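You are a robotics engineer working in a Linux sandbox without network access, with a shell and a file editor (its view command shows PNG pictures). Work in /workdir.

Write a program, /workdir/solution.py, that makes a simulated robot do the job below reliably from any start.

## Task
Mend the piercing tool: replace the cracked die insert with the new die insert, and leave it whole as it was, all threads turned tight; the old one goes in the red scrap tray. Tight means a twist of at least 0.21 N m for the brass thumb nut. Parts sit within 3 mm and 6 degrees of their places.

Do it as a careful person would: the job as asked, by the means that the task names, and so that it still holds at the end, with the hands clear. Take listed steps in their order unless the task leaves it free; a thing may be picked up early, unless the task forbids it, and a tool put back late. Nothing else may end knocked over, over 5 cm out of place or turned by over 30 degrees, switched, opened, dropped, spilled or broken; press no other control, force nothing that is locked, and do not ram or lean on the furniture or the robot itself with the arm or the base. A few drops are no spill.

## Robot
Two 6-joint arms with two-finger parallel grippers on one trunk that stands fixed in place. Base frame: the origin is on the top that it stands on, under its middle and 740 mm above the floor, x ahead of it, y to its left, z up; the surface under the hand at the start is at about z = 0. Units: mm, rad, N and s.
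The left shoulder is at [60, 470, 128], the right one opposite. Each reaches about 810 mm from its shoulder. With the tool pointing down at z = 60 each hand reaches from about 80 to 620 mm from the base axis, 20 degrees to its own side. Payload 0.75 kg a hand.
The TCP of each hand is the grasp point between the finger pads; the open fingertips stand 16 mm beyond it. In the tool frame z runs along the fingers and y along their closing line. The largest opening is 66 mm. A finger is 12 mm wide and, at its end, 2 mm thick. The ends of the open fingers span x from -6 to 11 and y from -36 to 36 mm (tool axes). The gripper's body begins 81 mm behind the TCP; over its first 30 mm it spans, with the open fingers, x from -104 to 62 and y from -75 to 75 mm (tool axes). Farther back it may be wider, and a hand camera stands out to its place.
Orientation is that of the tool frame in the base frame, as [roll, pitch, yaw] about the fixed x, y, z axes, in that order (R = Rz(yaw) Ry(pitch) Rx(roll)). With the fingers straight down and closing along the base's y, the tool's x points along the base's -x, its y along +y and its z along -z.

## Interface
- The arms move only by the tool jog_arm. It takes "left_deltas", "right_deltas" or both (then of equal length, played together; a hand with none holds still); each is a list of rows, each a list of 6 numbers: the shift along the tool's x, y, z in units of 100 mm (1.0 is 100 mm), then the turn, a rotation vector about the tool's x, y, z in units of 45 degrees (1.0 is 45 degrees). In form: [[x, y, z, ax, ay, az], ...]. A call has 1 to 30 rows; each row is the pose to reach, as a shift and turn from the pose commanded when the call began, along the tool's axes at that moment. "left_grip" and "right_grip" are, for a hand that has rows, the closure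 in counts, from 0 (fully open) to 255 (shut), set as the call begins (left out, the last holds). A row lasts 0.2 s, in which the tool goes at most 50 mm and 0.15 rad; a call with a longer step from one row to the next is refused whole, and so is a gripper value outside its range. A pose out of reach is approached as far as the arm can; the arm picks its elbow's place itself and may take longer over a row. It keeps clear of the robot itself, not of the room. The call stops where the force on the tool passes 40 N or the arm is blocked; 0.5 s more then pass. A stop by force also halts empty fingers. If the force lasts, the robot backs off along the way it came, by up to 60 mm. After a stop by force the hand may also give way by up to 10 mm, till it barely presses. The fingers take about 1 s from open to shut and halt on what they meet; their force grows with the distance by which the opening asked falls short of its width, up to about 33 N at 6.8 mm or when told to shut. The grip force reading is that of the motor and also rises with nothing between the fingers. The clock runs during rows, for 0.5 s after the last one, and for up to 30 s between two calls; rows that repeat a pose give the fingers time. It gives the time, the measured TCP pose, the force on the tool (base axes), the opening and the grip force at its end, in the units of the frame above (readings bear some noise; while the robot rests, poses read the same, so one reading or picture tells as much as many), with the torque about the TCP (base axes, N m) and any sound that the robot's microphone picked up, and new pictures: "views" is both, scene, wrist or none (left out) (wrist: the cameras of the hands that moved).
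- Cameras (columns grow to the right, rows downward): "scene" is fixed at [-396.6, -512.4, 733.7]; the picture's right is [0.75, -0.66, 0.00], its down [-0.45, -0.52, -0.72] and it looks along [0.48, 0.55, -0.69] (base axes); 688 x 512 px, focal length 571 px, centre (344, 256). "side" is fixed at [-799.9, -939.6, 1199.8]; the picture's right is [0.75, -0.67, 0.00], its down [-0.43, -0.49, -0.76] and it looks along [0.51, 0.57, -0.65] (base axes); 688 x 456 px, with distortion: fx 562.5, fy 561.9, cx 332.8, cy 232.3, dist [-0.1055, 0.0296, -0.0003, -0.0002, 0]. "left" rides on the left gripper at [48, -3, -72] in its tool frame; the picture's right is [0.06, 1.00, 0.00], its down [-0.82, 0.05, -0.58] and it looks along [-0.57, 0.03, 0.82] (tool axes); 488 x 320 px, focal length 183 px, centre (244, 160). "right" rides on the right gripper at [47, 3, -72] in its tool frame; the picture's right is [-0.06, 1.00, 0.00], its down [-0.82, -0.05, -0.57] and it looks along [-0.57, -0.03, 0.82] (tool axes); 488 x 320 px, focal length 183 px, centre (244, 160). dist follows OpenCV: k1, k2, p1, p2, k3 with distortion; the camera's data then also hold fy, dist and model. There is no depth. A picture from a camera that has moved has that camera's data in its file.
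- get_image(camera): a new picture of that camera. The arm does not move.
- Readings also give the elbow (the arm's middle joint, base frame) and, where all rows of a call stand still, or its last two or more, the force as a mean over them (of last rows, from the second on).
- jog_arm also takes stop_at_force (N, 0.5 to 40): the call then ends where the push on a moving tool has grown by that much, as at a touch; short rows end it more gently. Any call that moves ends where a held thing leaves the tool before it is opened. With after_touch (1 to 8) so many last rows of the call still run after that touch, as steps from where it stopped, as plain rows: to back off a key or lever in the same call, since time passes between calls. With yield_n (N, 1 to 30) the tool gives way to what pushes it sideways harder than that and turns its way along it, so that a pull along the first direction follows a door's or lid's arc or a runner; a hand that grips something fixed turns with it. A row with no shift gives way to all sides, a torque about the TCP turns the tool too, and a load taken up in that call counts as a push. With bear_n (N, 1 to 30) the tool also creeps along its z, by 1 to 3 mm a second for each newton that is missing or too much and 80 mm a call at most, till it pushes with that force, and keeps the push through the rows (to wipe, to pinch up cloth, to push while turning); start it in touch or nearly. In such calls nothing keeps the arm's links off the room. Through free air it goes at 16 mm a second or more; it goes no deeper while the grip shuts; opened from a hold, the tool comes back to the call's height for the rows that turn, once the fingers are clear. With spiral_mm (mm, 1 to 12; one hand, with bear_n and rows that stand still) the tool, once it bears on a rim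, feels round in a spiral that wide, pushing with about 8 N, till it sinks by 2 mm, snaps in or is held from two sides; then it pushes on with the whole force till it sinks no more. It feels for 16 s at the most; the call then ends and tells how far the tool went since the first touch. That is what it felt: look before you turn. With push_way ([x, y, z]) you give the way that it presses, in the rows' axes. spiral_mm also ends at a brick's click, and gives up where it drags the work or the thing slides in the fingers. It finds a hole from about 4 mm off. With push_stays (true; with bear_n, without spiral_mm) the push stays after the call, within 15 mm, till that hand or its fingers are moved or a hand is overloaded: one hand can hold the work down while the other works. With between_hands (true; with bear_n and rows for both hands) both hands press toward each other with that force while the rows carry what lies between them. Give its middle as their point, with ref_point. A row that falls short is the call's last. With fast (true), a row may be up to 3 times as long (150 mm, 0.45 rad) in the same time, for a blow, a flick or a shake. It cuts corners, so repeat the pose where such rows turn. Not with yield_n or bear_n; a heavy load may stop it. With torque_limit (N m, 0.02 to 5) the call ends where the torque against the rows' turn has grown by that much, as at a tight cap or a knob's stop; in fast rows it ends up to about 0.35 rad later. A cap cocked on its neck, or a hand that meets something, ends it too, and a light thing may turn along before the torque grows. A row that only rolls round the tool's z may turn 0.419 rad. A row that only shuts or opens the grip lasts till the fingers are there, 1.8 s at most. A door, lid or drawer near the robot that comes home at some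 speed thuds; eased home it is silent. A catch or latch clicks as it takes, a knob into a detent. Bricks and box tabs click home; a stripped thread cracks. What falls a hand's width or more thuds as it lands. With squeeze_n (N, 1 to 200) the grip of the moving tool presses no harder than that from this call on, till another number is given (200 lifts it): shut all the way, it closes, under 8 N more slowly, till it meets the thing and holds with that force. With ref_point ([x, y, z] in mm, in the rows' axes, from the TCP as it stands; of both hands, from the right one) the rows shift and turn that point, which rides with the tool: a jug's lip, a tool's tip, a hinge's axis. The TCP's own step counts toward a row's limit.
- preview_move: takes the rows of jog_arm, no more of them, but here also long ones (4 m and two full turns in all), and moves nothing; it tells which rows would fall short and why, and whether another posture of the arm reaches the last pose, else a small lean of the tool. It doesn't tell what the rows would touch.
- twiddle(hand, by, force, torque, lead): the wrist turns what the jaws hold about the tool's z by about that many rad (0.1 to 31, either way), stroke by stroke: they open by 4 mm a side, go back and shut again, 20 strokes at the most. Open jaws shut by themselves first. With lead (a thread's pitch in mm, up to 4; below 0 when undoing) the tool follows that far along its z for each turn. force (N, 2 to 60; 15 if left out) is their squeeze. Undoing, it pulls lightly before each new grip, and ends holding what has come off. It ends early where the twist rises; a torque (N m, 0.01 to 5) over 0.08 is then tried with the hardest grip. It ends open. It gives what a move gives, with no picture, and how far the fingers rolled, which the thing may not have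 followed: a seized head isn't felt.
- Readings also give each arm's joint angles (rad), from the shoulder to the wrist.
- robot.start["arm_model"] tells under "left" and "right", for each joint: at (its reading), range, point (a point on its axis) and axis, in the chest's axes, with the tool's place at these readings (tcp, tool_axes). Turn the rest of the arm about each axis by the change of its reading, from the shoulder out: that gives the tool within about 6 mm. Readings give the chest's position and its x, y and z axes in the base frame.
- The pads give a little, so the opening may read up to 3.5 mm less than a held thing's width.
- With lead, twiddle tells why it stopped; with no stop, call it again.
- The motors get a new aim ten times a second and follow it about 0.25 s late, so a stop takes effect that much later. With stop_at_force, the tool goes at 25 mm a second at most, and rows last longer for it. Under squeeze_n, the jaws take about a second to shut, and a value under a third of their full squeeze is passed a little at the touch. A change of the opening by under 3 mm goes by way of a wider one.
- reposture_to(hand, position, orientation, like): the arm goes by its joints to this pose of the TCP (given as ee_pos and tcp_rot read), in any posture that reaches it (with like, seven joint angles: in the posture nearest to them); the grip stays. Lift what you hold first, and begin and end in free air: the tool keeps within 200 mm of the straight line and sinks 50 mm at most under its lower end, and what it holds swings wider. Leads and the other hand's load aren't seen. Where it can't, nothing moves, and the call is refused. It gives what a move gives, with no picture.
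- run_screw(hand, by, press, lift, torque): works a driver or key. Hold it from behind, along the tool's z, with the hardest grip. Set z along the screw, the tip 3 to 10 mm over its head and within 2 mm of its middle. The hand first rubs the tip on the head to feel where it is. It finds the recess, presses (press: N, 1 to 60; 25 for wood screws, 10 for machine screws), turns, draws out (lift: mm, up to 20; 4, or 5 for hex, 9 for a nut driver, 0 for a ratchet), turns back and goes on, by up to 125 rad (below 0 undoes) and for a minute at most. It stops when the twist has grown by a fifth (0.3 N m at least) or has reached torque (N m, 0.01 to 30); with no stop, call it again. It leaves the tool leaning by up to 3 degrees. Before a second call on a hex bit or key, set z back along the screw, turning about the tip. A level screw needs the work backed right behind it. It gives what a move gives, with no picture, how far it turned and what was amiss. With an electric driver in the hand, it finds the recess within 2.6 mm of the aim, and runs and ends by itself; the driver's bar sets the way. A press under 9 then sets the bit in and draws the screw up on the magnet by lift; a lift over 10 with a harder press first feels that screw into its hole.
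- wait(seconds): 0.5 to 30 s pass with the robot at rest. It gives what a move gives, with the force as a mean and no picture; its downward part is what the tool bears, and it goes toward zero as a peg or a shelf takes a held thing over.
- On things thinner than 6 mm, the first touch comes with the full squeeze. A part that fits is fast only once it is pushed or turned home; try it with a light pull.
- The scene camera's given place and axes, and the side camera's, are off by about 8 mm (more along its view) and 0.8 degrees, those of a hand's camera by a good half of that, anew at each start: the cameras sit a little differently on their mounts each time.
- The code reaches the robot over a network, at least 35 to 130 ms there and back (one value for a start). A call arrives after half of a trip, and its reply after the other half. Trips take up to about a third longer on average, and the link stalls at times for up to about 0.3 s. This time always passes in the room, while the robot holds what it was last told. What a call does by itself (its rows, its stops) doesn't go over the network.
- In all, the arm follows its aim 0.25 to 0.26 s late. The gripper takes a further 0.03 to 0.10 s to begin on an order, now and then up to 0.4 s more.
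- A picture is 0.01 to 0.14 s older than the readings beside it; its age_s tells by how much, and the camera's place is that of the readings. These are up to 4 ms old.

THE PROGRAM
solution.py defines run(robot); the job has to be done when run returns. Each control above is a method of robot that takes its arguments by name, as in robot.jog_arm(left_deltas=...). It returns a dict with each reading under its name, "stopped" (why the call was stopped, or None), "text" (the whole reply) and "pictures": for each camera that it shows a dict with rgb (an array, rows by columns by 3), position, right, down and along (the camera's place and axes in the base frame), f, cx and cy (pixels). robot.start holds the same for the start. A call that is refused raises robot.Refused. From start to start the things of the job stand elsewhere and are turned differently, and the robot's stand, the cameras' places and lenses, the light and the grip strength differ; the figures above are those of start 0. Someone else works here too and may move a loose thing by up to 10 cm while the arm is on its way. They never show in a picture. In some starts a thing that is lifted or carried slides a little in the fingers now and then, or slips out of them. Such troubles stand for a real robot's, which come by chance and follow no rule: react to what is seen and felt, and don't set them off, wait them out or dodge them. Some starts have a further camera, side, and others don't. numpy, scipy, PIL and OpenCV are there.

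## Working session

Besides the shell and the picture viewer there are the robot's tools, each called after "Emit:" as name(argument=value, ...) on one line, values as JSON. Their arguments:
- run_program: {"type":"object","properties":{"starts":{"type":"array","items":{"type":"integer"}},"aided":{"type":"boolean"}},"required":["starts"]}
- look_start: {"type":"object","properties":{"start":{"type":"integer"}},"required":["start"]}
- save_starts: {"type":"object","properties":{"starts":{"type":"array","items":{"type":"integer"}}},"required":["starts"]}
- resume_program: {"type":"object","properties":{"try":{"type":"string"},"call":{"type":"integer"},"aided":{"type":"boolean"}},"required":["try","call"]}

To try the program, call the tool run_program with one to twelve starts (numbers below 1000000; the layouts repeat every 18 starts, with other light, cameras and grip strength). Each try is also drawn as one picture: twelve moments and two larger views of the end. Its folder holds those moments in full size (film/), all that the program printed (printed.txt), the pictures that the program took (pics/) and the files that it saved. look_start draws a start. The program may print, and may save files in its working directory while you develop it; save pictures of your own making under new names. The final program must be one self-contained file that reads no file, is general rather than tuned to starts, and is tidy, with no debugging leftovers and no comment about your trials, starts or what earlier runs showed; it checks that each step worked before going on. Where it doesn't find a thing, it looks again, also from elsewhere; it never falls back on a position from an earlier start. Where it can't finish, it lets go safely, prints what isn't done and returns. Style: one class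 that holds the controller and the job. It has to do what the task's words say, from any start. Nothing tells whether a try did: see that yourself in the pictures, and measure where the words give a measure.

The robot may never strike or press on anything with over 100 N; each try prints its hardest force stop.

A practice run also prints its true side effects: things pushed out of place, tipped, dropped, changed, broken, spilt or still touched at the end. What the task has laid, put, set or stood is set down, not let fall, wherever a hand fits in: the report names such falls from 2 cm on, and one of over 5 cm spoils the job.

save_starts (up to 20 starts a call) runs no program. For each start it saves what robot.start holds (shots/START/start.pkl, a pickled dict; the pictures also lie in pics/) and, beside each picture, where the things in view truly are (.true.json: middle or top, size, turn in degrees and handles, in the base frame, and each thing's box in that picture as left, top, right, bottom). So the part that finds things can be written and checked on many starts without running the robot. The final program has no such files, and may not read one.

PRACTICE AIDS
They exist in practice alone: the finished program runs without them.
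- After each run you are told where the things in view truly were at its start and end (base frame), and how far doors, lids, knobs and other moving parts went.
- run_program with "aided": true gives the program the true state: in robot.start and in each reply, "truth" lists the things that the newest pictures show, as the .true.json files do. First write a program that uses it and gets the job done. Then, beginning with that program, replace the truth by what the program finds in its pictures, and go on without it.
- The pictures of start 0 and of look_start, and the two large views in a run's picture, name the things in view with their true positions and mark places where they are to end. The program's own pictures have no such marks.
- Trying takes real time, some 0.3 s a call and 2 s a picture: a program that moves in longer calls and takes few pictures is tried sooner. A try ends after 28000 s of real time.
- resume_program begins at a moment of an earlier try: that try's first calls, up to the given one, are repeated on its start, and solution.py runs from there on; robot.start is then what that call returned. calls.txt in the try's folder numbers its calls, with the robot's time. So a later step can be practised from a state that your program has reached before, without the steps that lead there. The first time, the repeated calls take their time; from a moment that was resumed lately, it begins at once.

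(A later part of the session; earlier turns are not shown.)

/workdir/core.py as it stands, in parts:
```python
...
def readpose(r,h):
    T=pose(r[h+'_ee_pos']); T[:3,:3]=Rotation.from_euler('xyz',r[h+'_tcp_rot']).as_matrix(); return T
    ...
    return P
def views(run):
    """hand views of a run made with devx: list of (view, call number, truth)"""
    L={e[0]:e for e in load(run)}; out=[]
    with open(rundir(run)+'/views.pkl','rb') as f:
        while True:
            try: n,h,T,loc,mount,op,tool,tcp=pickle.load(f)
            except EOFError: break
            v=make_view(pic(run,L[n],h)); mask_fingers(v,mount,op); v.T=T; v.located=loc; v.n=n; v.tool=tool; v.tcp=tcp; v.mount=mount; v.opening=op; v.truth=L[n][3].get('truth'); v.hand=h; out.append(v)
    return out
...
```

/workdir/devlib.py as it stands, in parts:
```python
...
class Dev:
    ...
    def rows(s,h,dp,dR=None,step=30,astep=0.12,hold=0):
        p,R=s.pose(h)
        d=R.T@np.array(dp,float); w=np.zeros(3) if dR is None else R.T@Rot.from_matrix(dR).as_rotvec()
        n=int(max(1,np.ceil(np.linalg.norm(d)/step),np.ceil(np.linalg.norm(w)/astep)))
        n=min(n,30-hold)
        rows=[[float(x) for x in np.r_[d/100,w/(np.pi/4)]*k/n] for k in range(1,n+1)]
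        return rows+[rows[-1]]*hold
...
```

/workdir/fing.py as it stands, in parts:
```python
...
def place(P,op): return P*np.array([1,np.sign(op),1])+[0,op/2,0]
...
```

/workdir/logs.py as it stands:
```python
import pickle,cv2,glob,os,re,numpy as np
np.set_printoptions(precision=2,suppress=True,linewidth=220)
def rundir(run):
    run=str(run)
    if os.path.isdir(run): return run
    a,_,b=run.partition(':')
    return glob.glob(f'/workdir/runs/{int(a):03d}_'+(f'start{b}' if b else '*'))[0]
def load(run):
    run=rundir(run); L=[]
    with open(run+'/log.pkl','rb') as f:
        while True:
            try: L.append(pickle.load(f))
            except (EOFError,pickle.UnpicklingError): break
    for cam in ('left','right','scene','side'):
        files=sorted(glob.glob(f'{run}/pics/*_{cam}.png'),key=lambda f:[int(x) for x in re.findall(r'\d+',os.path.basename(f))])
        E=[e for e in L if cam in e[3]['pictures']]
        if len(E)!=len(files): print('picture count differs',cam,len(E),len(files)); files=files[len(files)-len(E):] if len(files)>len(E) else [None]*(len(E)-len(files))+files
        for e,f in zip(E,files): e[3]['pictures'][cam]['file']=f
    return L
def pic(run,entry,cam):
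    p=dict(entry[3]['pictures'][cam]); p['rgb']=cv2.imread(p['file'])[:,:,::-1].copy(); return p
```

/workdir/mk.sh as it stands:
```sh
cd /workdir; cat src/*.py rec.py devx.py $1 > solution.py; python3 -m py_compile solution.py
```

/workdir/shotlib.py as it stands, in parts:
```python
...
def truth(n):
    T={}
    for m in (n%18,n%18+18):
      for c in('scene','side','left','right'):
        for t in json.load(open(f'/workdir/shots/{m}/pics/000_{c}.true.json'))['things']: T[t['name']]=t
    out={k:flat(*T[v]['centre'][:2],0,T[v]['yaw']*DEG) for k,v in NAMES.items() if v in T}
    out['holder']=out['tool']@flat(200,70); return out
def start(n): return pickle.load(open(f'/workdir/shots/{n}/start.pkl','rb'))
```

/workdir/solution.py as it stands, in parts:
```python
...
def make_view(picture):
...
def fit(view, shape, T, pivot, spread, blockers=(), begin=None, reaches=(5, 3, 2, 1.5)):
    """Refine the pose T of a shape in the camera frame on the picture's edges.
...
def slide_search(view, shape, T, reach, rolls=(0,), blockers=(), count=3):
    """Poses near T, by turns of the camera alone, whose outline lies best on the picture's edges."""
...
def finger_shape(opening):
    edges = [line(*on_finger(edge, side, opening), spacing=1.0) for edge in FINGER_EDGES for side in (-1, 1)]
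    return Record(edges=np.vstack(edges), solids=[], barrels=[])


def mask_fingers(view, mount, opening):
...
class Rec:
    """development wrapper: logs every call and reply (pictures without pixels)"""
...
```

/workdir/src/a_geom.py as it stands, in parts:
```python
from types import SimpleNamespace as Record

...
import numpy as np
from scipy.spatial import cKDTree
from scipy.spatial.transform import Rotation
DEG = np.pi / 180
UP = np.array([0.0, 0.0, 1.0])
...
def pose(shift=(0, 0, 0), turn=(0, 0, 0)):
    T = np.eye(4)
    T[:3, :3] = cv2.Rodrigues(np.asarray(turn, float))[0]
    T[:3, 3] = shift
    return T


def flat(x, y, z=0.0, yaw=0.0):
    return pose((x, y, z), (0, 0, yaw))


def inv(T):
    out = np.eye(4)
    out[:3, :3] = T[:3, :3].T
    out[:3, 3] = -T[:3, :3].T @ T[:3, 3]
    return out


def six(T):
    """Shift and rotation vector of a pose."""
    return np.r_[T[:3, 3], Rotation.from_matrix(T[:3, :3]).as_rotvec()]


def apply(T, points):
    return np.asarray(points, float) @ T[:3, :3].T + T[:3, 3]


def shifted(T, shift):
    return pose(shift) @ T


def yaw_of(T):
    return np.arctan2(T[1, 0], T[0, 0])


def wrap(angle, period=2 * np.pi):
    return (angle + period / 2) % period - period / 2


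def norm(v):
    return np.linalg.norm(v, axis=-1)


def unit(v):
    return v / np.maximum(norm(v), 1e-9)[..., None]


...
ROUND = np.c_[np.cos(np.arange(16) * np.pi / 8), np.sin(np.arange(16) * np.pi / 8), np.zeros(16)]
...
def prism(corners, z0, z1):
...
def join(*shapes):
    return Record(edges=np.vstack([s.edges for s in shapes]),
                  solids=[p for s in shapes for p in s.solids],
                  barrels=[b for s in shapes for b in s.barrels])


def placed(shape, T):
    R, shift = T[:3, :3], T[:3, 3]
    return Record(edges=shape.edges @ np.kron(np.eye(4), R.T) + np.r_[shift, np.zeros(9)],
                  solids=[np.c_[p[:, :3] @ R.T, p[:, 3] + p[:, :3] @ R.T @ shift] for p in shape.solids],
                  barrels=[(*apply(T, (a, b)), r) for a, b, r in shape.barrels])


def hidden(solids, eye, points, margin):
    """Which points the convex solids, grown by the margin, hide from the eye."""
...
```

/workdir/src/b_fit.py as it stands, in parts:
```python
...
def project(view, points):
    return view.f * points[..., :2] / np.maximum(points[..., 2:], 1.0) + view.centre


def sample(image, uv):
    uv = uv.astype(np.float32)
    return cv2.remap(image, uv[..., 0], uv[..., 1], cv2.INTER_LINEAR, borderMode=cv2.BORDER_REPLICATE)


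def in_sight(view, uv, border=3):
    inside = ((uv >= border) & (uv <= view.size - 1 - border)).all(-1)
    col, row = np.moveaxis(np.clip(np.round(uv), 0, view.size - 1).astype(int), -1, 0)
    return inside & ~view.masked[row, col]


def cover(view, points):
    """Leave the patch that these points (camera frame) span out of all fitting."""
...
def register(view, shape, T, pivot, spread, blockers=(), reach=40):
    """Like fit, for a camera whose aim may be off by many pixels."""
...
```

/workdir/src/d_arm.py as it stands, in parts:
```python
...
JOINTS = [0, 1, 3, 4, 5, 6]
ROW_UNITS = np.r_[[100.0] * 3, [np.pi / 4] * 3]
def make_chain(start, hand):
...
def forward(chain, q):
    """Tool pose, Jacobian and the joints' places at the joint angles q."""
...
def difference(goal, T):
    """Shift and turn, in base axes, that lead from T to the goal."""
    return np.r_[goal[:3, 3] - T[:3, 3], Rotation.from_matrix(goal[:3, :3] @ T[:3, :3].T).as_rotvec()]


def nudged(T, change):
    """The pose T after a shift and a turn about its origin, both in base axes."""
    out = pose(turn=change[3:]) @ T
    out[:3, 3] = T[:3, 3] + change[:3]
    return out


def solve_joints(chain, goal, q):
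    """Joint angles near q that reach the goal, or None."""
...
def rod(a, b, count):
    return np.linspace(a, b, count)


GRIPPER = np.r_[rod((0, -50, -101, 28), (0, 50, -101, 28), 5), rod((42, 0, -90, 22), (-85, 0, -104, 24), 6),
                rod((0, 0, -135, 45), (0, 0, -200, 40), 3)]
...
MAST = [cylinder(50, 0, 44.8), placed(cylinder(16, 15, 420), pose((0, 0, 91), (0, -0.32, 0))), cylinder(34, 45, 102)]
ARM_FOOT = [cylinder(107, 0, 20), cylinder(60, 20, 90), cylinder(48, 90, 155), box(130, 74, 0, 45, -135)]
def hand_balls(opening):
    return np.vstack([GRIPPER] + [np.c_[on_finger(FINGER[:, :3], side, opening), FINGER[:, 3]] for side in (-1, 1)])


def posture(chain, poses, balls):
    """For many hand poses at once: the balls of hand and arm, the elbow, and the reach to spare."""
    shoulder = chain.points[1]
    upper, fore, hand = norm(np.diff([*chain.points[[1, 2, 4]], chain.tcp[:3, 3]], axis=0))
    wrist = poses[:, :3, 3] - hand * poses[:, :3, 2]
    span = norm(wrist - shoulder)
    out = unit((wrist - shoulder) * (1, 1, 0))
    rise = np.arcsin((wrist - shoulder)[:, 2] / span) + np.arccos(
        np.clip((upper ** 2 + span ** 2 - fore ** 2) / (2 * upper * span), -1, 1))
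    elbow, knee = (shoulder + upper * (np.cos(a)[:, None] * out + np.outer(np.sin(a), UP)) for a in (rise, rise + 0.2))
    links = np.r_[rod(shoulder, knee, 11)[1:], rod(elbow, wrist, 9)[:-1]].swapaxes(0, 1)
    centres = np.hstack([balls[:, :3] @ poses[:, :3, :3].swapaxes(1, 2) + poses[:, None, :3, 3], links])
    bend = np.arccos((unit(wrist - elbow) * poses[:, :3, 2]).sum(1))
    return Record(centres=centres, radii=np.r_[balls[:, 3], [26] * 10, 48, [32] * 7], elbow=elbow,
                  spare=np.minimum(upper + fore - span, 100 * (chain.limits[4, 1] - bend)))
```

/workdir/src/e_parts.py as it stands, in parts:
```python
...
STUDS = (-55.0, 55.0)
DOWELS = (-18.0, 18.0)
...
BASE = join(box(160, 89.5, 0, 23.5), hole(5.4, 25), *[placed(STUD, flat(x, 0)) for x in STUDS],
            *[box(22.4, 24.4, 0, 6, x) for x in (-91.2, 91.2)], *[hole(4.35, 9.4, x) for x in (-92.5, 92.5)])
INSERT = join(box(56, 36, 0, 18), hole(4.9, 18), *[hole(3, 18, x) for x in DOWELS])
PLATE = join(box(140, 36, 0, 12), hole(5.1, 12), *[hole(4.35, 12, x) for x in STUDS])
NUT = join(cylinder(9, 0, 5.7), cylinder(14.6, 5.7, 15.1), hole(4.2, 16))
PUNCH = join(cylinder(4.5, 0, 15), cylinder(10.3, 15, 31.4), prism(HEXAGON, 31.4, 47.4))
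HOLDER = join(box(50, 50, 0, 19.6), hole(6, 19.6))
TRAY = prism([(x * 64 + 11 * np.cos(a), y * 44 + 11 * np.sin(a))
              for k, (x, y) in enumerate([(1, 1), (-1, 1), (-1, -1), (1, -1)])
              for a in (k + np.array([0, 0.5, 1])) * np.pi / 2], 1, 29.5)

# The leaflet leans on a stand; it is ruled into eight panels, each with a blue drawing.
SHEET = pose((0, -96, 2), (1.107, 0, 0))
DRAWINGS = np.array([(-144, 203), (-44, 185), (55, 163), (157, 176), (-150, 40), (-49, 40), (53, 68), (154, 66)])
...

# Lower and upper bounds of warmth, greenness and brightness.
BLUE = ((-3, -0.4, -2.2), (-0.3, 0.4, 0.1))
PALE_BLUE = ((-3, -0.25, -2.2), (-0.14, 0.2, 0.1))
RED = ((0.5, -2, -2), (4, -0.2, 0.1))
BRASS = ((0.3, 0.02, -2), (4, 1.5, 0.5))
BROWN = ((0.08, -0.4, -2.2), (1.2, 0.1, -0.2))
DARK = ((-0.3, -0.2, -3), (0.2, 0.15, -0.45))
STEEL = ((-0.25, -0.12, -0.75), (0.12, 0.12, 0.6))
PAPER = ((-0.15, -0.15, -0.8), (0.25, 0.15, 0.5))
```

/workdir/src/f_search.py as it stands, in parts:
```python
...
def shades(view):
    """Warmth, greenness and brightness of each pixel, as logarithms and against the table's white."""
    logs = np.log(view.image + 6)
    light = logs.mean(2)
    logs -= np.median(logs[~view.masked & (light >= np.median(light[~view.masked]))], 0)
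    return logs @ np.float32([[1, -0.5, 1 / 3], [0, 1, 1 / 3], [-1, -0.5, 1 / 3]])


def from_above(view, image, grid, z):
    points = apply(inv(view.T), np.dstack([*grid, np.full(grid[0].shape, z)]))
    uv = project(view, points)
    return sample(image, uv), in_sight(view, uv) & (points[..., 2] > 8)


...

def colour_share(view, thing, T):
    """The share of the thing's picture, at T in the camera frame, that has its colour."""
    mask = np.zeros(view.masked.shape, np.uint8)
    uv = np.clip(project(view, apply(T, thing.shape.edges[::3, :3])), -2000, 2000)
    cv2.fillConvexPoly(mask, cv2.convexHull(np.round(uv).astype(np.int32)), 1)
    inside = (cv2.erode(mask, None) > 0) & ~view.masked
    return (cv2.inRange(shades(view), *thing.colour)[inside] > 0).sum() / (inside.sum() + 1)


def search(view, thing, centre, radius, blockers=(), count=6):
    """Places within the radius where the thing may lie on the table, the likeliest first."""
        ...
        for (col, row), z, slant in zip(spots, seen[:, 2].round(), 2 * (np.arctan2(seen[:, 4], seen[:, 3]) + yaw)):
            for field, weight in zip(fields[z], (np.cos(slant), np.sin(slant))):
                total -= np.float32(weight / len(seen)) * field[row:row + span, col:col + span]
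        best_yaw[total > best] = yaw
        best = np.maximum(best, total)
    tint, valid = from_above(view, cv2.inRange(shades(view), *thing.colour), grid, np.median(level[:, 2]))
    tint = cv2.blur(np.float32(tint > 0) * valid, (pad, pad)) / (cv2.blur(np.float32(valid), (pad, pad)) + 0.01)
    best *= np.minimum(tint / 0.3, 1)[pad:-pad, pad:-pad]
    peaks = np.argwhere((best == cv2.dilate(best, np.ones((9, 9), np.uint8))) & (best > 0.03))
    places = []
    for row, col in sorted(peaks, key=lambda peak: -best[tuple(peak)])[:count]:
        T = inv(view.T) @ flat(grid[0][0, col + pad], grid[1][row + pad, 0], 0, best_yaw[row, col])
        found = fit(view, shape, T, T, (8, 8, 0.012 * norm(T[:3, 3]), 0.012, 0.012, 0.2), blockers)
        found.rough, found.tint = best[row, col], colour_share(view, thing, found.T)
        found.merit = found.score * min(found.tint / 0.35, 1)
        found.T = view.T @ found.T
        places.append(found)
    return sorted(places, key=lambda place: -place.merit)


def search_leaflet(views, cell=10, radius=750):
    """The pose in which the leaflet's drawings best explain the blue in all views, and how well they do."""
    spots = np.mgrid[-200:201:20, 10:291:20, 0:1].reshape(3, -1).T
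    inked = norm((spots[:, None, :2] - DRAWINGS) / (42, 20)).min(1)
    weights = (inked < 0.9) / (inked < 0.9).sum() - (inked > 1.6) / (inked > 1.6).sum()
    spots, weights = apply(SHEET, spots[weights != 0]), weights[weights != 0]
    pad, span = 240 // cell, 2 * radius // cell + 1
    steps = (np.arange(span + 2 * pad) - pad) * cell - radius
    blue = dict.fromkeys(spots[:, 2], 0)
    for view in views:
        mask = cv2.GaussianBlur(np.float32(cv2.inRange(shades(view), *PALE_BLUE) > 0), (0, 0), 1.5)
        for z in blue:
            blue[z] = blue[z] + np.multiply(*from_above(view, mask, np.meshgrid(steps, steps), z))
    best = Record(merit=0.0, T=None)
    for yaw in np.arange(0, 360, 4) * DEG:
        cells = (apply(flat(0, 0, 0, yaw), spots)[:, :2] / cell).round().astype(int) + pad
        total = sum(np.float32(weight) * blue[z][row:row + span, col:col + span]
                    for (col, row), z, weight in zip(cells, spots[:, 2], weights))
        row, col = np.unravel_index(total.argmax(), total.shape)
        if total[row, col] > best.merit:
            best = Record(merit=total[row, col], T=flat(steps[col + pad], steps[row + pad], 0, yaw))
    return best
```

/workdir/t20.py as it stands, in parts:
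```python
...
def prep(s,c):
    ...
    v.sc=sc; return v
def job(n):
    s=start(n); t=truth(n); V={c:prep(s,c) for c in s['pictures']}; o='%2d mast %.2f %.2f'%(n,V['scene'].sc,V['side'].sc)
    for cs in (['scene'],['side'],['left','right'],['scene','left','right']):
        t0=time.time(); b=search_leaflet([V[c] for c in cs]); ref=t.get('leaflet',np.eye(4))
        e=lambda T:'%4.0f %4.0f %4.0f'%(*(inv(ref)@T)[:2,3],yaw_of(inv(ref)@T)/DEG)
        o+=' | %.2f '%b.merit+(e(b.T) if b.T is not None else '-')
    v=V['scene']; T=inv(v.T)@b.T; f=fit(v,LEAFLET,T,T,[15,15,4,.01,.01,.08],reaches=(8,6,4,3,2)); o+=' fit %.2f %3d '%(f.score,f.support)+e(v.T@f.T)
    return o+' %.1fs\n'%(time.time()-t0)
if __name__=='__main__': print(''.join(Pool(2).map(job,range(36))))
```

View /workdir/v/a.png

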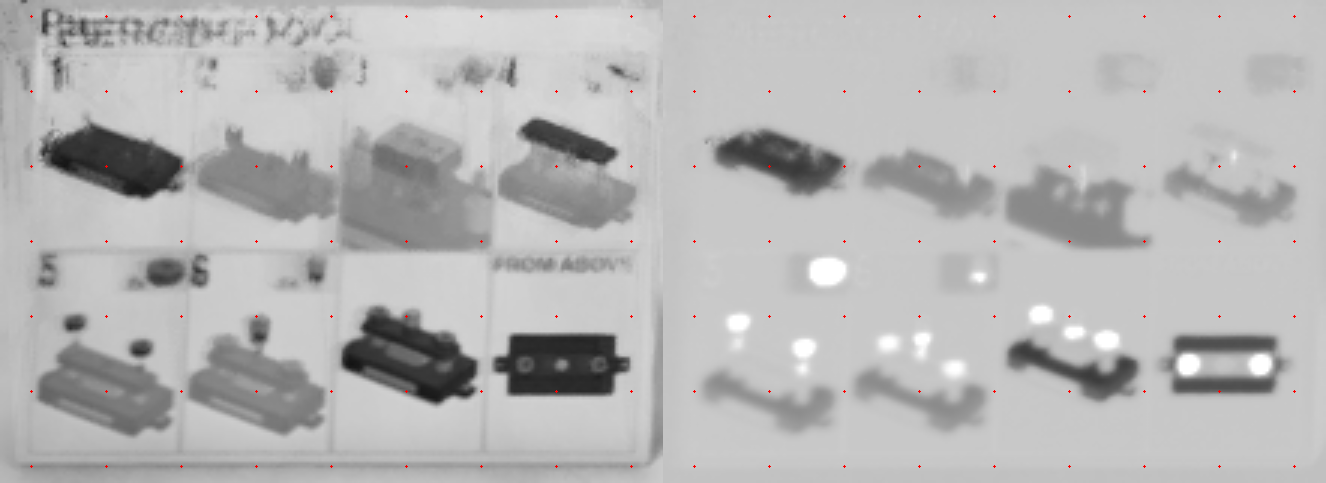

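```bash
cd /workdir && python3 - <<'E'
s=open('src/e_parts.py').read()
a=s.index("# The leaflet leans"); b=s.index("# Lower and upper")
s=s[:a]+'''# The leaflet leans on its stand and shows eight blue drawings (place on the sheet, height, darkness).
LEAFLET = placed(prism([(-96, 0), (96, 0), (37, 265)], -210, 210), flat(0, 0, 0, np.pi / 2) @ pose(turn=(np.pi / 2, 0, 0)))
DRAWINGS = [(-143, 202, 40, 1.1), (-43, 187, 42, 0.45), (53, 177, 76, 0.45), (157, 195, 66, 0.5),
            (-150, 49, 52, 0.45), (-50, 51, 54, 0.45), (52, 70, 52, 1.1), (155, 67, 44, 1.1)]
SHEET = np.mgrid[-200:201:10, 10:241:10, 0:1].reshape(3, -1).T
INK = sum(darkness * np.exp(-norm((SHEET[:, :2] - (x, y)) @ [[1, 0.25], [0, 1]] / (44, height / 2)) ** 4)
          for x, y, height, darkness in DRAWINGS)
INK_SPOTS = apply(pose((0, -96, 2), (1.107, 0, 0)), SHEET)

'''+s[b:]
open('src/e_parts.py','w').write(s)
s=open('src/f_search.py').read()
a=s.index("def search_leaflet")
s=s[:a]+'''def search_leaflet(view, cell=12, radius=720):
    """The pose in which the leaflet's drawings best match the picture, and how well they do."""
    tones = shades(view)
    blue = cv2.GaussianBlur(np.float32(cv2.inRange(tones, *PALE_BLUE) > 0), (0, 0), 1.5)
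    dark = cv2.GaussianBlur(-tones[..., 2], (0, 0), 1.5)

    def match(place):
        T = inv(view.T) @ flat(*place[:2], 0, place[2] / 150)
        points = apply(T, INK_SPOTS)
        uv = project(view, points)
        seen = in_sight(view, uv) & (points[:, 2] > 30)
        if seen.mean() < 0.2 or (inv(T)[:3, 3] - INK_SPOTS[0]) @ (0, -2, 1) < 50:
            return 0.0
        found = sample(dark, uv[None, seen])[0]
        return unit(found - found.mean()) @ unit(INK[seen] - INK[seen].mean()) * seen.mean() ** 0.2

    weights = (INK > 0.35) / (INK > 0.35).sum() - (INK < 0.02) / (INK < 0.02).sum()
    spots, weights = INK_SPOTS[weights != 0][::5], weights[weights != 0][::5]
    pad, span = 240 // cell, 2 * radius // cell + 1
    steps = (np.arange(span + 2 * pad) - pad) * cell - radius
    layers = {z: np.multiply(*from_above(view, blue, np.meshgrid(steps, steps), z)) for z in set(spots[:, 2])}
    places = [(0, 0, 0)]
    for yaw in np.arange(0, 360, 6) * DEG:
        cells = (apply(flat(0, 0, 0, yaw), spots)[:, :2] / cell).round().astype(int) + pad
        total = sum(np.float32(weight) * layers[z][row:row + span, col:col + span]
                    for (col, row), z, weight in zip(cells, spots[:, 2], weights))
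        places += [(steps[col + pad], steps[row + pad], 150 * yaw) for row, col in peaks_of(total, 0.02, 12)]
    best = min((minimize(lambda place: -match(place), begin, method="Nelder-Mead",
                         options=dict(initial_simplex=begin + 10 * np.eye(4, 3), xatol=0.5, fatol=0.01))
                for begin in sorted(places, key=match)[-6:]), key=lambda result: result.fun)
    return Record(merit=-best.fun, T=flat(*best.x[:2], 0, best.x[2] / 150))


'''
s=s.replace('''def colour_share(''','''def peaks_of(field, floor, count):
    peaks = np.argwhere((field == cv2.dilate(field, np.ones((9, 9), np.uint8))) & (field > floor))
    return peaks[np.argsort(-field[tuple(peaks.T)])[:count]]


def colour_share(''')
s=s.replace('''    peaks = np.argwhere((best == cv2.dilate(best, np.ones((9, 9), np.uint8))) & (best > 0.03))
''','').replace("sorted(peaks, key=lambda peak: -best[tuple(peak)])[:count]","peaks_of(best, 0.03, count)")
open('src/f_search.py','w').write(s)
s=open('src/a_geom.py').read().replace("from scipy.spatial import","from scipy.optimize import minimize\nfrom scipy.spatial import"); open('src/a_geom.py','w').write(s)
s=open('t20.py').read(); a=s.index("def job"); b=s.index("if __name__")
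s=s[:a]+'''def job(n):
    s=start(n); t=truth(n); V={c:prep(s,c) for c in s['pictures']}; o='%2d'%n
    for c in ('scene','side','left','right'):
        t0=time.time(); b=search_leaflet(V[c]); ref=t.get('leaflet',np.eye(4))
        e=lambda T:'%4.0f %4.0f %4.0f'%(*(inv(ref)@T)[:2,3],yaw_of(inv(ref)@T)/DEG)
        o+=' | %.2f '%b.merit+e(b.T)
    return o+' %.1fs\\n'%(time.time()-t0)
'''+s[b:]; open('t20.py','w').write(s)
E
OMP_NUM_THREADS=1 python3 t20.py
```

```text
 0 | 0.82   -5    1    1 | 0.83   -3    2    1 | 0.54   11    8   -2 | 0.73   -5   22   -2 0.3s
 1 | 0.43  154  123  -89 | 0.75 -185    9   95 | 0.47  709  -31  -81 | 0.49  628 -204 -128 0.4s
 2 | 0.83   -6    5    1 | 0.79    4    8   -1 | 0.70  -26    6   -1 | 0.72   -5   -6    2 0.4s
 3 | 0.67   -4   -1    0 | 0.79   -3    2   -1 | 0.65   -3   10   -0 | 0.70   -3    4   -0 0.4s
 4 | 0.73    3   -4   -1 | 0.79    4   -4   -0 | 0.74   -9   -1    2 | 0.64   -4    4    2 0.4s
 5 | 0.60   -0   -2    0 | 0.65   -7   -2    1 | 0.64    7    7   -0 | 0.63   -1  -10    1 0.3s
 6 | 0.72    0   -1   -0 | 0.77   -2   -1    0 | 0.63    8  -13    1 | 0.71    6   -2    2 0.3s
 7 | 0.76   -7    0    0 | 0.78   -8    5    0 | 0.69   -3    6   -2 | 0.68  -10   -3    0 0.3s
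 8 | 0.75  -10    3    1 | 0.82   -2    5   -0 | 0.73   22    2    1 | 0.77   14    2    2 0.5s
 9 | 0.72  -13   -5    1 | 0.63   -3    2    1 | 0.74    1   13    2 | 0.63    5   -3    2 0.4s
10 | 0.80   -9    2    1 | 0.56    8    4   -0 | 0.77   27  -13   -5 | 0.61    8   14   -4 0.3s
11 | 0.81   -3   -3    2 | 0.46    8 -317 -170 | 0.74  -13    8    4 | 0.68   -6  -18    1 0.4s
12 | 0.79    1    3    1 | 0.79   -4    3    0 | 0.65   -5   -2    0 | 0.67   -3  -10    3 0.5s
13 | 0.60  -11   -3    7 | 0.58    8  -11   -4 | 0.66   -7   14   -0 | 0.60  -18  -10    4 0.4s
14 | 0.79    5   -5   -0 | 0.76    1   -1    0 | 0.69   -2   11    3 | 0.76    4  -10   -3 0.5s
15 | 0.81 -201   37  102 | 0.74 -201   42  101 | 0.45  593  106 -132 | 0.29  732 -118 -141 0.3s
16 | 0.50  -10   -2    2 | 0.74    3   -1   -0 | 0.51  -40 -148 -180 | 0.47   33  -92  -70 0.4s
17 | 0.67    0    1   -0 | 0.77   -1    2   -0 | 0.68   -6   28    3 | 0.71   -9    3   -2 0.3s
18 | 0.82   -4    1    1 | 0.84   -2    3    0 | 0.81    9   -2   -2 | 0.72   -0   27   -2 0.2s
19 | 0.52  197 -756  120 | 0.76 -193   -2   96 | 0.34  665  103 -134 | 0.35  665 -168 -125 0.4s
20 | 0.84  -14    4    2 | 0.75    1    6   -0 | 0.72  -18    2   -2 | 0.73    9    8    1 0.4s
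21 | 0.78  -11    0    1 | 0.79   -1   -0    0 | 0.53  -14   16    1 | 0.70    3    1    1 0.2s
22 | 0.83   13   -5   -1 | 0.83    5    6   -0 | 0.65    7    1    4 | 0.78   -7    0    2 0.5s
23 | 0.79   -3    2    1 | 0.69    8    8   -1 | 0.67    7   11   -0 | 0.73   -0   -6    1 0.3s
24 | 0.78    3   -0   -1 | 0.65    4    0    1 | 0.73   -2   -6    1 | 0.74    0   -6    1 0.3s
25 | 0.73  -17   -3    2 | 0.81   -2    3   -1 | 0.68   -4   14   -2 | 0.70   -3   -4    1 0.4s
26 | 0.75  -15   -2   -0 | 0.71    0    0    0 | 0.58   16    2    1 | 0.76   13    2    2 0.3s
27 | 0.58   -4    2    2 | 0.82    3    3   -0 | 0.71   -2   15    2 | 0.71    4    6    3 0.4s
28 | 0.70   -3    0   -1 | 0.75   -0   -2   -0 | 0.77   17  -12   -4 | 0.69    7    6   -2 0.4s
29 | 0.79    6    1    1 | 0.69   -5    3   -0 | 0.75   -6    3    3 | 0.68   -2   -6    1 0.4s
30 | 0.64   -2    1    0 | 0.78   -1   -2    0 | 0.71  -13    5    1 | 0.76   -6   -7    4 0.4s
31 | 0.66   -2    2    2 | 0.74   -3   -1    0 | 0.45 -277  -35   77 | 0.00  -15 -423   87 0.2s
32 | 0.82    8   -6   -2 | 0.77   -4    2    0 | 0.67   -6   10    3 | 0.78   -6  -11   -3 0.4s
33 | 0.44  166  115  -95 | 0.64 -192   45  102 | 0.47  574   49 -114 | 0.23  793  -96 -155 0.3s
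34 | 0.74   -3   -1    0 | 0.78  -12   -9    2 | 0.58  -14 -139 -178 | 0.64    0    7    2 0.3s
35 | 0.76    4   -5   -1 | 0.82    2    4   -1 | 0.67   -2   26    5 | 0.75   -7   -0   -1 0.4s
```

```bash
cd /workdir && python3 - <<'E'
s=open('src/f_search.py').read()
s=s.replace('''    dark = cv2.GaussianBlur(-tones[..., 2], (0, 0), 1.5)
''','''    black = cv2.dilate(np.float32(cv2.inRange(tones, *BLACK) > 0), np.ones((5, 5), np.uint8))
    traits = np.dstack([cv2.GaussianBlur(-tones[..., 2], (0, 0), 1.5), blue, black])
''')
s=s.replace('''        seen = in_sight(view, uv) & (points[:, 2] > 30)
''','''        found = sample(traits, uv[None])[0]
        seen = in_sight(view, uv) & (points[:, 2] > 30) & ((found[:, 2] < 0.5) | (INK > 0.6))
''')
s=s.replace('''        found = sample(dark, uv[None, seen])[0]
        return unit(found - found.mean()) @ unit(INK[seen] - INK[seen].mean()) * seen.mean() ** 0.2
''','''        by_shade, by_colour, _ = unit((found[seen] - found[seen].mean(0)).T) @ unit(INK[seen] - INK[seen].mean())
        return by_shade * np.clip(by_colour / 0.4, 0, 1) * seen.mean() ** 0.2
''')
open('src/f_search.py','w').write(s)
s=open('src/e_parts.py').read().replace("STEEL = (","BLACK = ((-0.15, -0.2, -4), (0.3, 0.2, -0.85))\nSTEEL = ("); open('src/e_parts.py','w').write(s)
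E
OMP_NUM_THREADS=1 python3 t20.py
```

```text
 0 | 0.83   -3    0    1 | 0.83   -4    2    1 | 0.78    8   10   -3 | 0.73   -1   21   -2 0.4s
 1 | 0.52  147  123  -87 | 0.76 -186    8   95 | 0.52  720  -28  -84 | 0.34  601 -186 -137 0.4s
 2 | 0.86   -4    4    1 | 0.82    2    9   -1 | 0.75  -19    5   -1 | 0.79   -5   -7    2 0.5s
 3 | 0.82   -4    0   -0 | 0.81   -3    3   -0 | 0.76   -2    9   -0 | 0.72   -0    3   -0 0.5s
 4 | 0.77   -1   -3   -1 | 0.83    5   -4   -0 | 0.76   -6   -1    3 | 0.78   -3    5    2 0.5s
 5 | 0.68    4   -2    0 | 0.74   -8   -1   -0 | 0.72    8    7   -1 | 0.72    1   -8   -0 0.5s
 6 | 0.77    1    1    0 | 0.83   -2    1   -1 | 0.74    7  -12    1 | 0.75   -1   -2    2 0.5s
 7 | 0.81   -5   -1    0 | 0.79   -7    5    0 | 0.74   -3    6   -2 | 0.72  -10   -4    1 0.5s
 8 | 0.81   -7    3   -0 | 0.85   -1    4   -0 | 0.76   21    3    1 | 0.81   14    2    2 0.5s
 9 | 0.78  -13   -6    0 | 0.73   -3    1   -0 | 0.77    1   13    2 | 0.79    7    1   -0 0.5s
10 | 0.82   -8    1    0 | 0.66   11   19   -6 | 0.80   29  -14   -5 | 0.75    5   16   -5 0.5s
11 | 0.84   -6   -3    1 | 0.43  253 -262 -171 | 0.80  -15    7    3 | 0.74   -5  -18    1 0.5s
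12 | 0.84    3    1    1 | 0.82   -2    2    1 | 0.70   -4   -2    0 | 0.73   -6  -11    4 0.6s
13 | 0.80   -4    1    1 | 0.73   -3    1    0 | 0.74  -15   15    0 | 0.57  180 -127 -178 0.4s
14 | 0.85    3   -6   -1 | 0.79   -0   -0    0 | 0.71    2   10    2 | 0.80    1  -10   -3 0.5s
15 | 0.83 -202   40  102 | 0.79 -202   43  101 | 0.39  733   58 -106 | 0.40  698 -120 -140 0.3s
16 | 0.76    1   -2   -0 | 0.80    4   -3    1 | 0.54  -33 -148 -179 | 0.50   32  -95  -69 0.3s
17 | 0.72    1    0   -1 | 0.82   -1    1    1 | 0.73   -6   27    4 | 0.76   -6    2   -2 0.3s
18 | 0.83   -3    1    1 | 0.85   -1    2    0 | 0.82    7   -2   -2 | 0.72   -0   27   -2 0.3s
19 | 0.62 -222 -290   92 | 0.79 -193   -1   95 | 0.41  707   81 -127 | 0.50  617 -169 -125 0.3s
20 | 0.88  -12    2    2 | 0.91    0    6   -0 | 0.74  -20    3   -2 | 0.79    9    8    1 0.4s
21 | 0.83  -12   -0    2 | 0.82   -1   -2    0 | 0.73  -13   16    0 | 0.70    3    0    1 0.3s
22 | 0.86   13   -4   -2 | 0.86    4    6   -0 | 0.67    4   -0    5 | 0.81   -6   -1    2 0.5s
23 | 0.82   -0    1    1 | 0.80    4    9   -1 | 0.73   12   12   -1 | 0.77   -6   -6    1 0.3s
24 | 0.83    4    0   -1 | 0.77    3    2    1 | 0.75   -0   -7    1 | 0.77    7   -8    1 0.3s
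25 | 0.81  -15   -4    2 | 0.81   -2    3   -1 | 0.75   -0   14   -3 | 0.73   -4   -5    1 0.5s
26 | 0.79  -15   -3   -0 | 0.77    0   -1   -0 | 0.62   15    2    0 | 0.81   13    3    1 0.6s
27 | 0.78   -7    0    0 | 0.85    3    3   -1 | 0.73   -1   15    2 | 0.80    9   11   -0 0.6s
28 | 0.76   -4   -0   -0 | 0.81   -2    0    1 | 0.78   22  -13   -3 | 0.74    7   16   -6 0.4s
29 | 0.82    5    0    1 | 0.78   -7    1   -0 | 0.77   -6    2    3 | 0.74    2   -6    1 0.3s
30 | 0.81   -2   -1    0 | 0.83   -2   -1   -1 | 0.76  -14    5    1 | 0.80   -4   -7    4 0.3s
31 | 0.72    4    1    0 | 0.77   -3   -1    0 | 0.68  -23    7   -1 | 0.00  -15 -423   87 0.2s
32 | 0.86    7   -5   -2 | 0.78   -2    1    0 | 0.69   -7    9    4 | 0.81   -6  -10   -3 0.3s
33 | 0.52  149  117  -88 | 0.68 -193   47  103 | 0.53  572   87 -136 | 0.35  655 -163 -142 0.3s
34 | 0.76   -2   -1   -0 | 0.83  -11  -12    1 | 0.60   -5 -121  177 | 0.64   -0    7    2 0.3s
35 | 0.83    2   -3   -2 | 0.84    0    5   -1 | 0.69   -0   29    6 | 0.78   -4   -2   -0 0.4s
```

```bash
cd /workdir && python3 - <<'E'
from core import *
L=load('15')
e=[e for e in L if e[1]=='get_image'][0]; print(e[3].keys(), e[3]['text'][:300], e[3]['pictures'])
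for a,b in zip(L,L[1:]):
    if b[1]=='get_image' and a[1]=='jog_arm' and b[0]<40:
        p=b[3]['pictures']['right']; print(apply(inv(readpose(a[3],'right')),p['position']))
E
python3 --version; python3 -c "import numpy,scipy,cv2; print(numpy.__version__,scipy.__version__,cv2.__version__)"; head -5 runs/015_start17/calls.txt | cut -c1-200
```

```text
dict_keys(['stopped', 'text', 'taken', 'truth', 'pictures']) taken {'right': {'position': array([175.9, -96.8, 177.6]), 'right': array([-1.  ,  0.07,  0.01]), 'down': array([0.06, 0.81, 0.58]), 'along': array([ 0.04,  0.58, -0.81]), 'f': 182.9, 'cx': 244.0, 'cy': 160.0, 'age_s': 0.039, 'file': '/workdir/runs/015_start17/pics/222_right.png'}}
[ 46.32   2.1  -71.81]
[ 46.53   2.19 -71.48]
[ 46.79   2.33 -71.68]
[ 46.46   2.27 -71.78]
[ 46.5    2.03 -71.61]
[ 46.69   2.36 -71.73]
[ 46.47   2.32 -71.67]
[ 46.6    2.4  -71.67]
[ 46.58   2.16 -71.66]
[ 46.32   1.94 -71.62]
Python 3.13.15
2.3.5 1.16.1 4.12.0
1 4.9 s jog_arm
2 9.7 s jog_arm
3 9.7 s get_image
4 11.6 s jog_arm
5 11.7 s get_image
```

```bash
cd /workdir && python3 - <<'E'
s=open('src/d_arm.py').read()
a=s.index("def posture(")
s=s[:a]+'''def posture(chain, poses, balls):
    """For many hand poses at once: the balls of hand and arm, the elbow, the wrist's turn and the reach to spare."""
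    shoulder, axes = chain.points[1], poses[:, :3, :3].swapaxes(1, 2)
    upper, fore, hand = norm(np.diff([*chain.points[[1, 2, 4]], chain.tcp[:3, 3]], axis=0))
    wrist = poses[:, :3, 3] - hand * axes[:, 2]
    span = norm(wrist - shoulder)
    out = unit((wrist - shoulder) * (1, 1, 0))
    rise = np.arcsin((wrist - shoulder)[:, 2] / span) + np.arccos(
        np.clip((upper ** 2 + span ** 2 - fore ** 2) / (2 * upper * span), -1, 1))
    elbow, knee = (shoulder + upper * (np.cos(a)[:, None] * out + np.outer(np.sin(a), UP)) for a in (rise, rise + 0.2))
    links = np.r_[rod(shoulder, knee, 11)[4:], rod(elbow, wrist, 9)[:-1]].swapaxes(0, 1)
    back = np.einsum("nij,nj->in", axes, unit(elbow - wrist))
    turn = np.abs(np.arctan2(back[1], back[0]))
    spare = np.min([upper + fore - span, 100 * (chain.limits[4, 1] - np.arccos(-back[2])),
                    300 * (chain.limits[5, 1] - 0.25 - turn)], 0)
    return Record(centres=np.hstack([balls[:, :3] @ axes + poses[:, None, :3, 3], links]),
                  radii=np.r_[balls[:, 3], [24] * 7, 46, [30] * 7], elbow=elbow, turn=turn, spare=spare)


'''
open('src/d_arm.py','w').write(s)
s=open('src/e_parts.py').read()
s=s.replace('''* np.pi / 2], 1, 29.5)
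''','''* np.pi / 2], 1, 29.5)
TRAY.solids = [np.r_[TRAY.solids[0], [cut]]
               for cut in ((1, 0, 0, -72), (-1, 0, 0, -72), (0, 1, 0, -52), (0, -1, 0, -52), (0, 0, 1, 4))]
''')
s=s.rstrip('\n')+'''


def make_thing(name, shape, colour, folds, **handling):
    return Record(name=name, shape=shape, colour=colour, symmetry=2 * np.pi / folds, height=shape.edges[:, 2].max(),
                  T=None, sure=False, seated=False, host=None, **handling)


def make_parts():
    """Each part with its seat in the tool, the pins that guide it there over its lead, and how it is gripped."""
    punch = make_thing("punch", PUNCH, STEEL, 6, seat=flat(0, 0, 44), lead=15, pins=(0,), fits=(0,),
                       grip=48, width=22, grasps=range(30, 360, 60), weight=1.0, swing=0.02)
    nuts = [make_thing(which + " thumb nut", NUT, BRASS, 360, seat=flat(x, 0, 59), lead=7, pins=(0,),
                       fits=range(0, 360, 30), grip=18.5, width=28, grasps=range(0, 360, 30), weight=0.6, swing=0.004)
            for which, x in zip(("first", "second"), STUDS)]
    plate = make_thing("stripper plate", PLATE, BROWN, 2, seat=flat(0, 0, 47), lead=26, pins=STUDS, fits=(0,),
                       grip=18, width=36, grasps=(0, 180), weight=4.6, swing=0.05)
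    old, new = (make_thing(which + " die insert", INSERT, STEEL, 2, seat=flat(0, 0, 25), lead=9, pins=DOWELS,
                           fits=(0, 180), grip=20, width=36, grasps=(0, 180), weight=2.7, swing=0.05)
                for which in ("cracked", "new"))
    return punch, nuts, plate, old, new


'''
open('src/e_parts.py','w').write(s)
E
cat > src/g_control.py <<'E'
# ---------------------------------------------------------------- controller and job

FINGERS_DOWN = pose(turn=(np.pi, 0, 0))
FINGERTIP = 16.0
WIDE_OPEN = 66.0
DEAD_BAND = np.array([2.6, 16.0, 7.7, 3.0, 3.6, 3.0]) / 1000
LEAST_TURN = np.array([0.5, 0.4, 0.4, 1.0, 0.8, 2.0]) / 1000
SHOULDER = np.eye(6)[1]
SHOULDER_GIVE = 6e-6
ARM_WEIGHT = 9.0
POSE_SPREAD = np.r_[[0.025, 0.012, 0.012, 0.05, 0.025, 0.08], [0.4] * 3, [0.004] * 3, [7.0, 7.0, 2.0]]
DRIFT_SPREAD = np.r_[[0.5] * 3, [0.003] * 3]
MOUNT_SPREAD = [3, 3, 6, 0.005, 0.005, 0.005]
CAMERA_SPREAD = [6, 6, 10, 0.012, 0.012, 0.012]
MARGIN = 25.0
ELBOW_ROOM = 20.0
PITCH = 1.25
THREAD = 7.0
TIGHT = 0.4


def hand_at(x, y, z, yaw):
    """Fingers down, the tool's x (the camera's side) toward the yaw."""
    return flat(x, y, z, yaw) @ FINGERS_DOWN


def raised(T, height):
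    return shifted(T, height * UP)


class Mender:
    """Does the job. InterruptedError means that a step has to be tried again, RuntimeError that it can't be done."""

    def __init__(self, robot):
        self.robot = robot
        self.arms = [self.make_arm(name) for name in ("left", "right")]
        self.note(robot.start)
        self.cameras = [name for name in robot.start["pictures"] if name not in ("left", "right")]
        self.tool = make_thing("piercing tool", BASE, BLUE, 2)
        self.holder = make_thing("punch holder", HOLDER, DARK, 4)
        self.tray = make_thing("scrap tray", TRAY, RED, 2)
        self.leaflet = make_thing("leaflet", LEAFLET, PAPER, 1, merit=0.65, wanted=True)
        self.punch, self.nuts, self.plate, self.old, self.new = make_parts()
        self.parts = [self.punch, *self.nuts, self.plate, self.old, self.new]
        self.things = [self.tool, self.holder, self.tray, self.leaflet, *self.parts]
        for part in self.parts[:-1]:
            part.host = self.tool
            self.set_seated(part, True)

    def make_arm(self, name):
        chain = make_chain(self.robot.start, name)
        spread = np.r_[POSE_SPREAD, DRIFT_SPREAD]
        mount = inv(self.reading(self.robot.start, name)) @ make_view(self.robot.start["pictures"][name]).T
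        return Record(name=name, chain=chain, shoulder=chain.points[1], read=chain.tcp, slack=np.zeros(6),
                      errors=np.zeros(len(spread)), doubt=np.diag(spread ** 2), nominal=mount, mount=mount,
                      mounts=[], load=None, located=False, resting=False)

    # ------------------------------------------------------------ where the hands and the things are

    @staticmethod
    def reading(reply, name):
        turn = Rotation.from_euler("xyz", reply[name + "_tcp_rot"])
        return pose(reply[name + "_ee_pos"], turn.as_rotvec())

    def note(self, reply):
        for arm in self.arms:
            read = self.reading(reply, arm.name)
            travel = norm(difference(read, arm.read) * (1, 1, 1, 60, 60, 60))
            keep = np.r_[np.ones(len(POSE_SPREAD)), np.full(6, np.exp(-travel / 80))]
            arm.errors = arm.errors * keep
            arm.doubt = arm.doubt * np.outer(keep, keep) + np.diag(
                (1 - keep ** 2) * np.r_[POSE_SPREAD, DRIFT_SPREAD] ** 2)
            angles = np.array(reply[arm.name + "_joint angles"])[JOINTS]
            exact = solve_joints(arm.chain, read, angles)
            arm.read, arm.q = read, angles if exact is None else exact
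            arm.opening = reply[arm.name + "_opening"]
            arm.twist = read[:3, 2] @ reply[arm.name + "_moment"]
        return reply

    def error_map(self, arm, q):
        """How joint offsets, the camera's mount, the stand and drift put the hand off its reading."""
        T, J, _ = forward(arm.chain, q)
        return np.c_[J, np.kron(np.eye(2), T[:3, :3]), np.eye(6)[:, :3], np.eye(6)]

    def tcp(self, arm):
        """Where the hand truly is."""
        return nudged(arm.read, self.error_map(arm, arm.q) @ arm.errors)

    def place_of(self, thing):
        for arm in self.arms:
            if arm.load is thing:
                return self.tcp(arm) @ thing.in_hand
        return self.tool.T @ thing.seat if thing.seated else thing.T

    def set_seated(self, part, seated):
        part.seated = seated
        self.tool.shape = join(BASE, *[placed(one.shape, one.seat) for one in self.parts if one.seated])
        self.tool.height = self.tool.shape.edges[:, 2].max()

    def others(self, *left_out):
        """The things with a known place of their own."""
        return [thing for thing in self.things
                if thing.T is not None and not thing.seated and all(thing is not one for one in left_out)]

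    # ------------------------------------------------------------ moving

    def wrist_turn(self, arm, T):
        home = arm.shoulder - T[:3, 3]
        return wrap(yaw_of(T) - np.arctan2(home[1], home[0]))

    def path(self, arm, corners, step):
        """Poses along straight lines, turning the way that keeps the wrist within its range."""
        poses = corners[:1]
        for start, goal in zip(corners, corners[1:]):
            turn = wrap(yaw_of(goal) - yaw_of(start))
            turn += 2 * np.pi * round((self.wrist_turn(arm, goal) - self.wrist_turn(arm, start) - turn) / (2 * np.pi))
            lean = six(inv(start) @ flat(0, 0, 0, -turn) @ goal)[3:]
            change = np.r_[goal[:3, 3] - start[:3, 3], 0, 0, turn]
            n = int(np.ceil(1.25 * max(norm(change[:3]) / step, np.hypot(turn, norm(lean)) / 0.11, 0.1)))
            shares = np.arange(1, n + 1) / n
            poses += [nudged(start @ pose(turn=lean * share), change * share)
                      for share in shares * (1 + 3 * shares - 2 * shares ** 2) / 2]
        return poses

    def sag(self, arm, T):
        """The angle by which the shoulder gives under the arm and its load."""
        return norm(T[:2, 3] - arm.shoulder[:2]) * (ARM_WEIGHT + (arm.load.weight if arm.load else 0)) * SHOULDER_GIVE

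    def take_load(self, arm, part):
        before = self.sag(arm, arm.read)
        if arm.load:
            arm.load.T = self.place_of(arm.load)
        arm.load = part
        arm.slack = arm.slack + SHOULDER * (self.sag(arm, arm.read) - before)

    def joints_for(self, arm, goal, q):
        """The joint readings at which the true hand is at the goal, or as near as the arm's length lets it."""
        aim = nudged(goal, -self.error_map(arm, q) @ arm.errors)
        wrist = apply(aim @ inv(arm.chain.tcp), arm.chain.points[4]) - arm.shoulder
        length = norm(np.diff(arm.chain.points[[1, 2, 4]], axis=0)).sum()
        angles = solve_joints(arm.chain, shifted(aim, unit(wrist) * min(length - 2 - norm(wrist), 0)), q)
        if angles is None:
            raise InterruptedError("the %s arm can't take a pose" % arm.name)
        return angles

    def follow(self, arm, path, opening=None, touching=False):
        """Lead the true hand along the poses, feeding each joint's friction forward and easing off at the end."""
        sag = self.sag(arm, self.tcp(arm))
        q, led, turned_at, way, aims = arm.q, arm.q, arm.q, np.zeros(6), []
        slack = np.clip(arm.slack, -DEAD_BAND, DEAD_BAND)
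        for goal in path:
            q = self.joints_for(arm, goal, q)
            turns = (np.abs(q - led) > LEAST_TURN) & (np.sign(q - led) != way)
            turned_at, way = np.where(turns, led, turned_at), np.where(turns, np.sign(q - led), way)
            slack = np.where(turns, way * DEAD_BAND, slack)
            led = np.where((q - led) * way > 0, q, led)
            aims.append(led + slack + SHOULDER * (sag - self.sag(arm, goal)))
        eased = slack * ((1, 0, 0, 1, 0, 1) if touching else 1)
        aims += [aims[-1], aims[-1], aims[-1] - eased]
        while aims:
            commanded = forward(arm.chain, arm.q + arm.slack)[0]
            count = len(aims) if len(aims) <= 30 else 22
            reply = self.jog(arm, [six(inv(commanded) @ forward(arm.chain, aim)[0]) for aim in aims[:count]], opening)
            aims = aims[count:]
            if reply["stopped"]:
                raise InterruptedError("the %s arm was stopped: %s" % (arm.name, reply["stopped"]))
        if not touching:
            trust = np.interp((arm.q - turned_at) * way, (0, 0.003, 0.02, 0.1), (0, 0.5, 0.6, 0.9))
            ahead = np.clip(arm.slack + eased, -1.2 * DEAD_BAND - 0.001, 1.2 * DEAD_BAND + 0.001)
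            arm.slack = trust * slack + (1 - trust) * ahead - eased

    def jog(self, arm, rows, opening=None, **options):
        """Play rows (mm, rad), keep track of how far the command lies ahead of the joints, and watch the load."""
        commanded = forward(arm.chain, arm.q + arm.slack)[0] @ pose(rows[-1][:3], rows[-1][3:])
        options[arm.name + "_deltas"] = (np.array(rows) / ROW_UNITS).tolist()
        if opening is not None:
            options[arm.name + "_grip"] = int(round(255 * (1 - min(opening / WIDE_OPEN, 1))))
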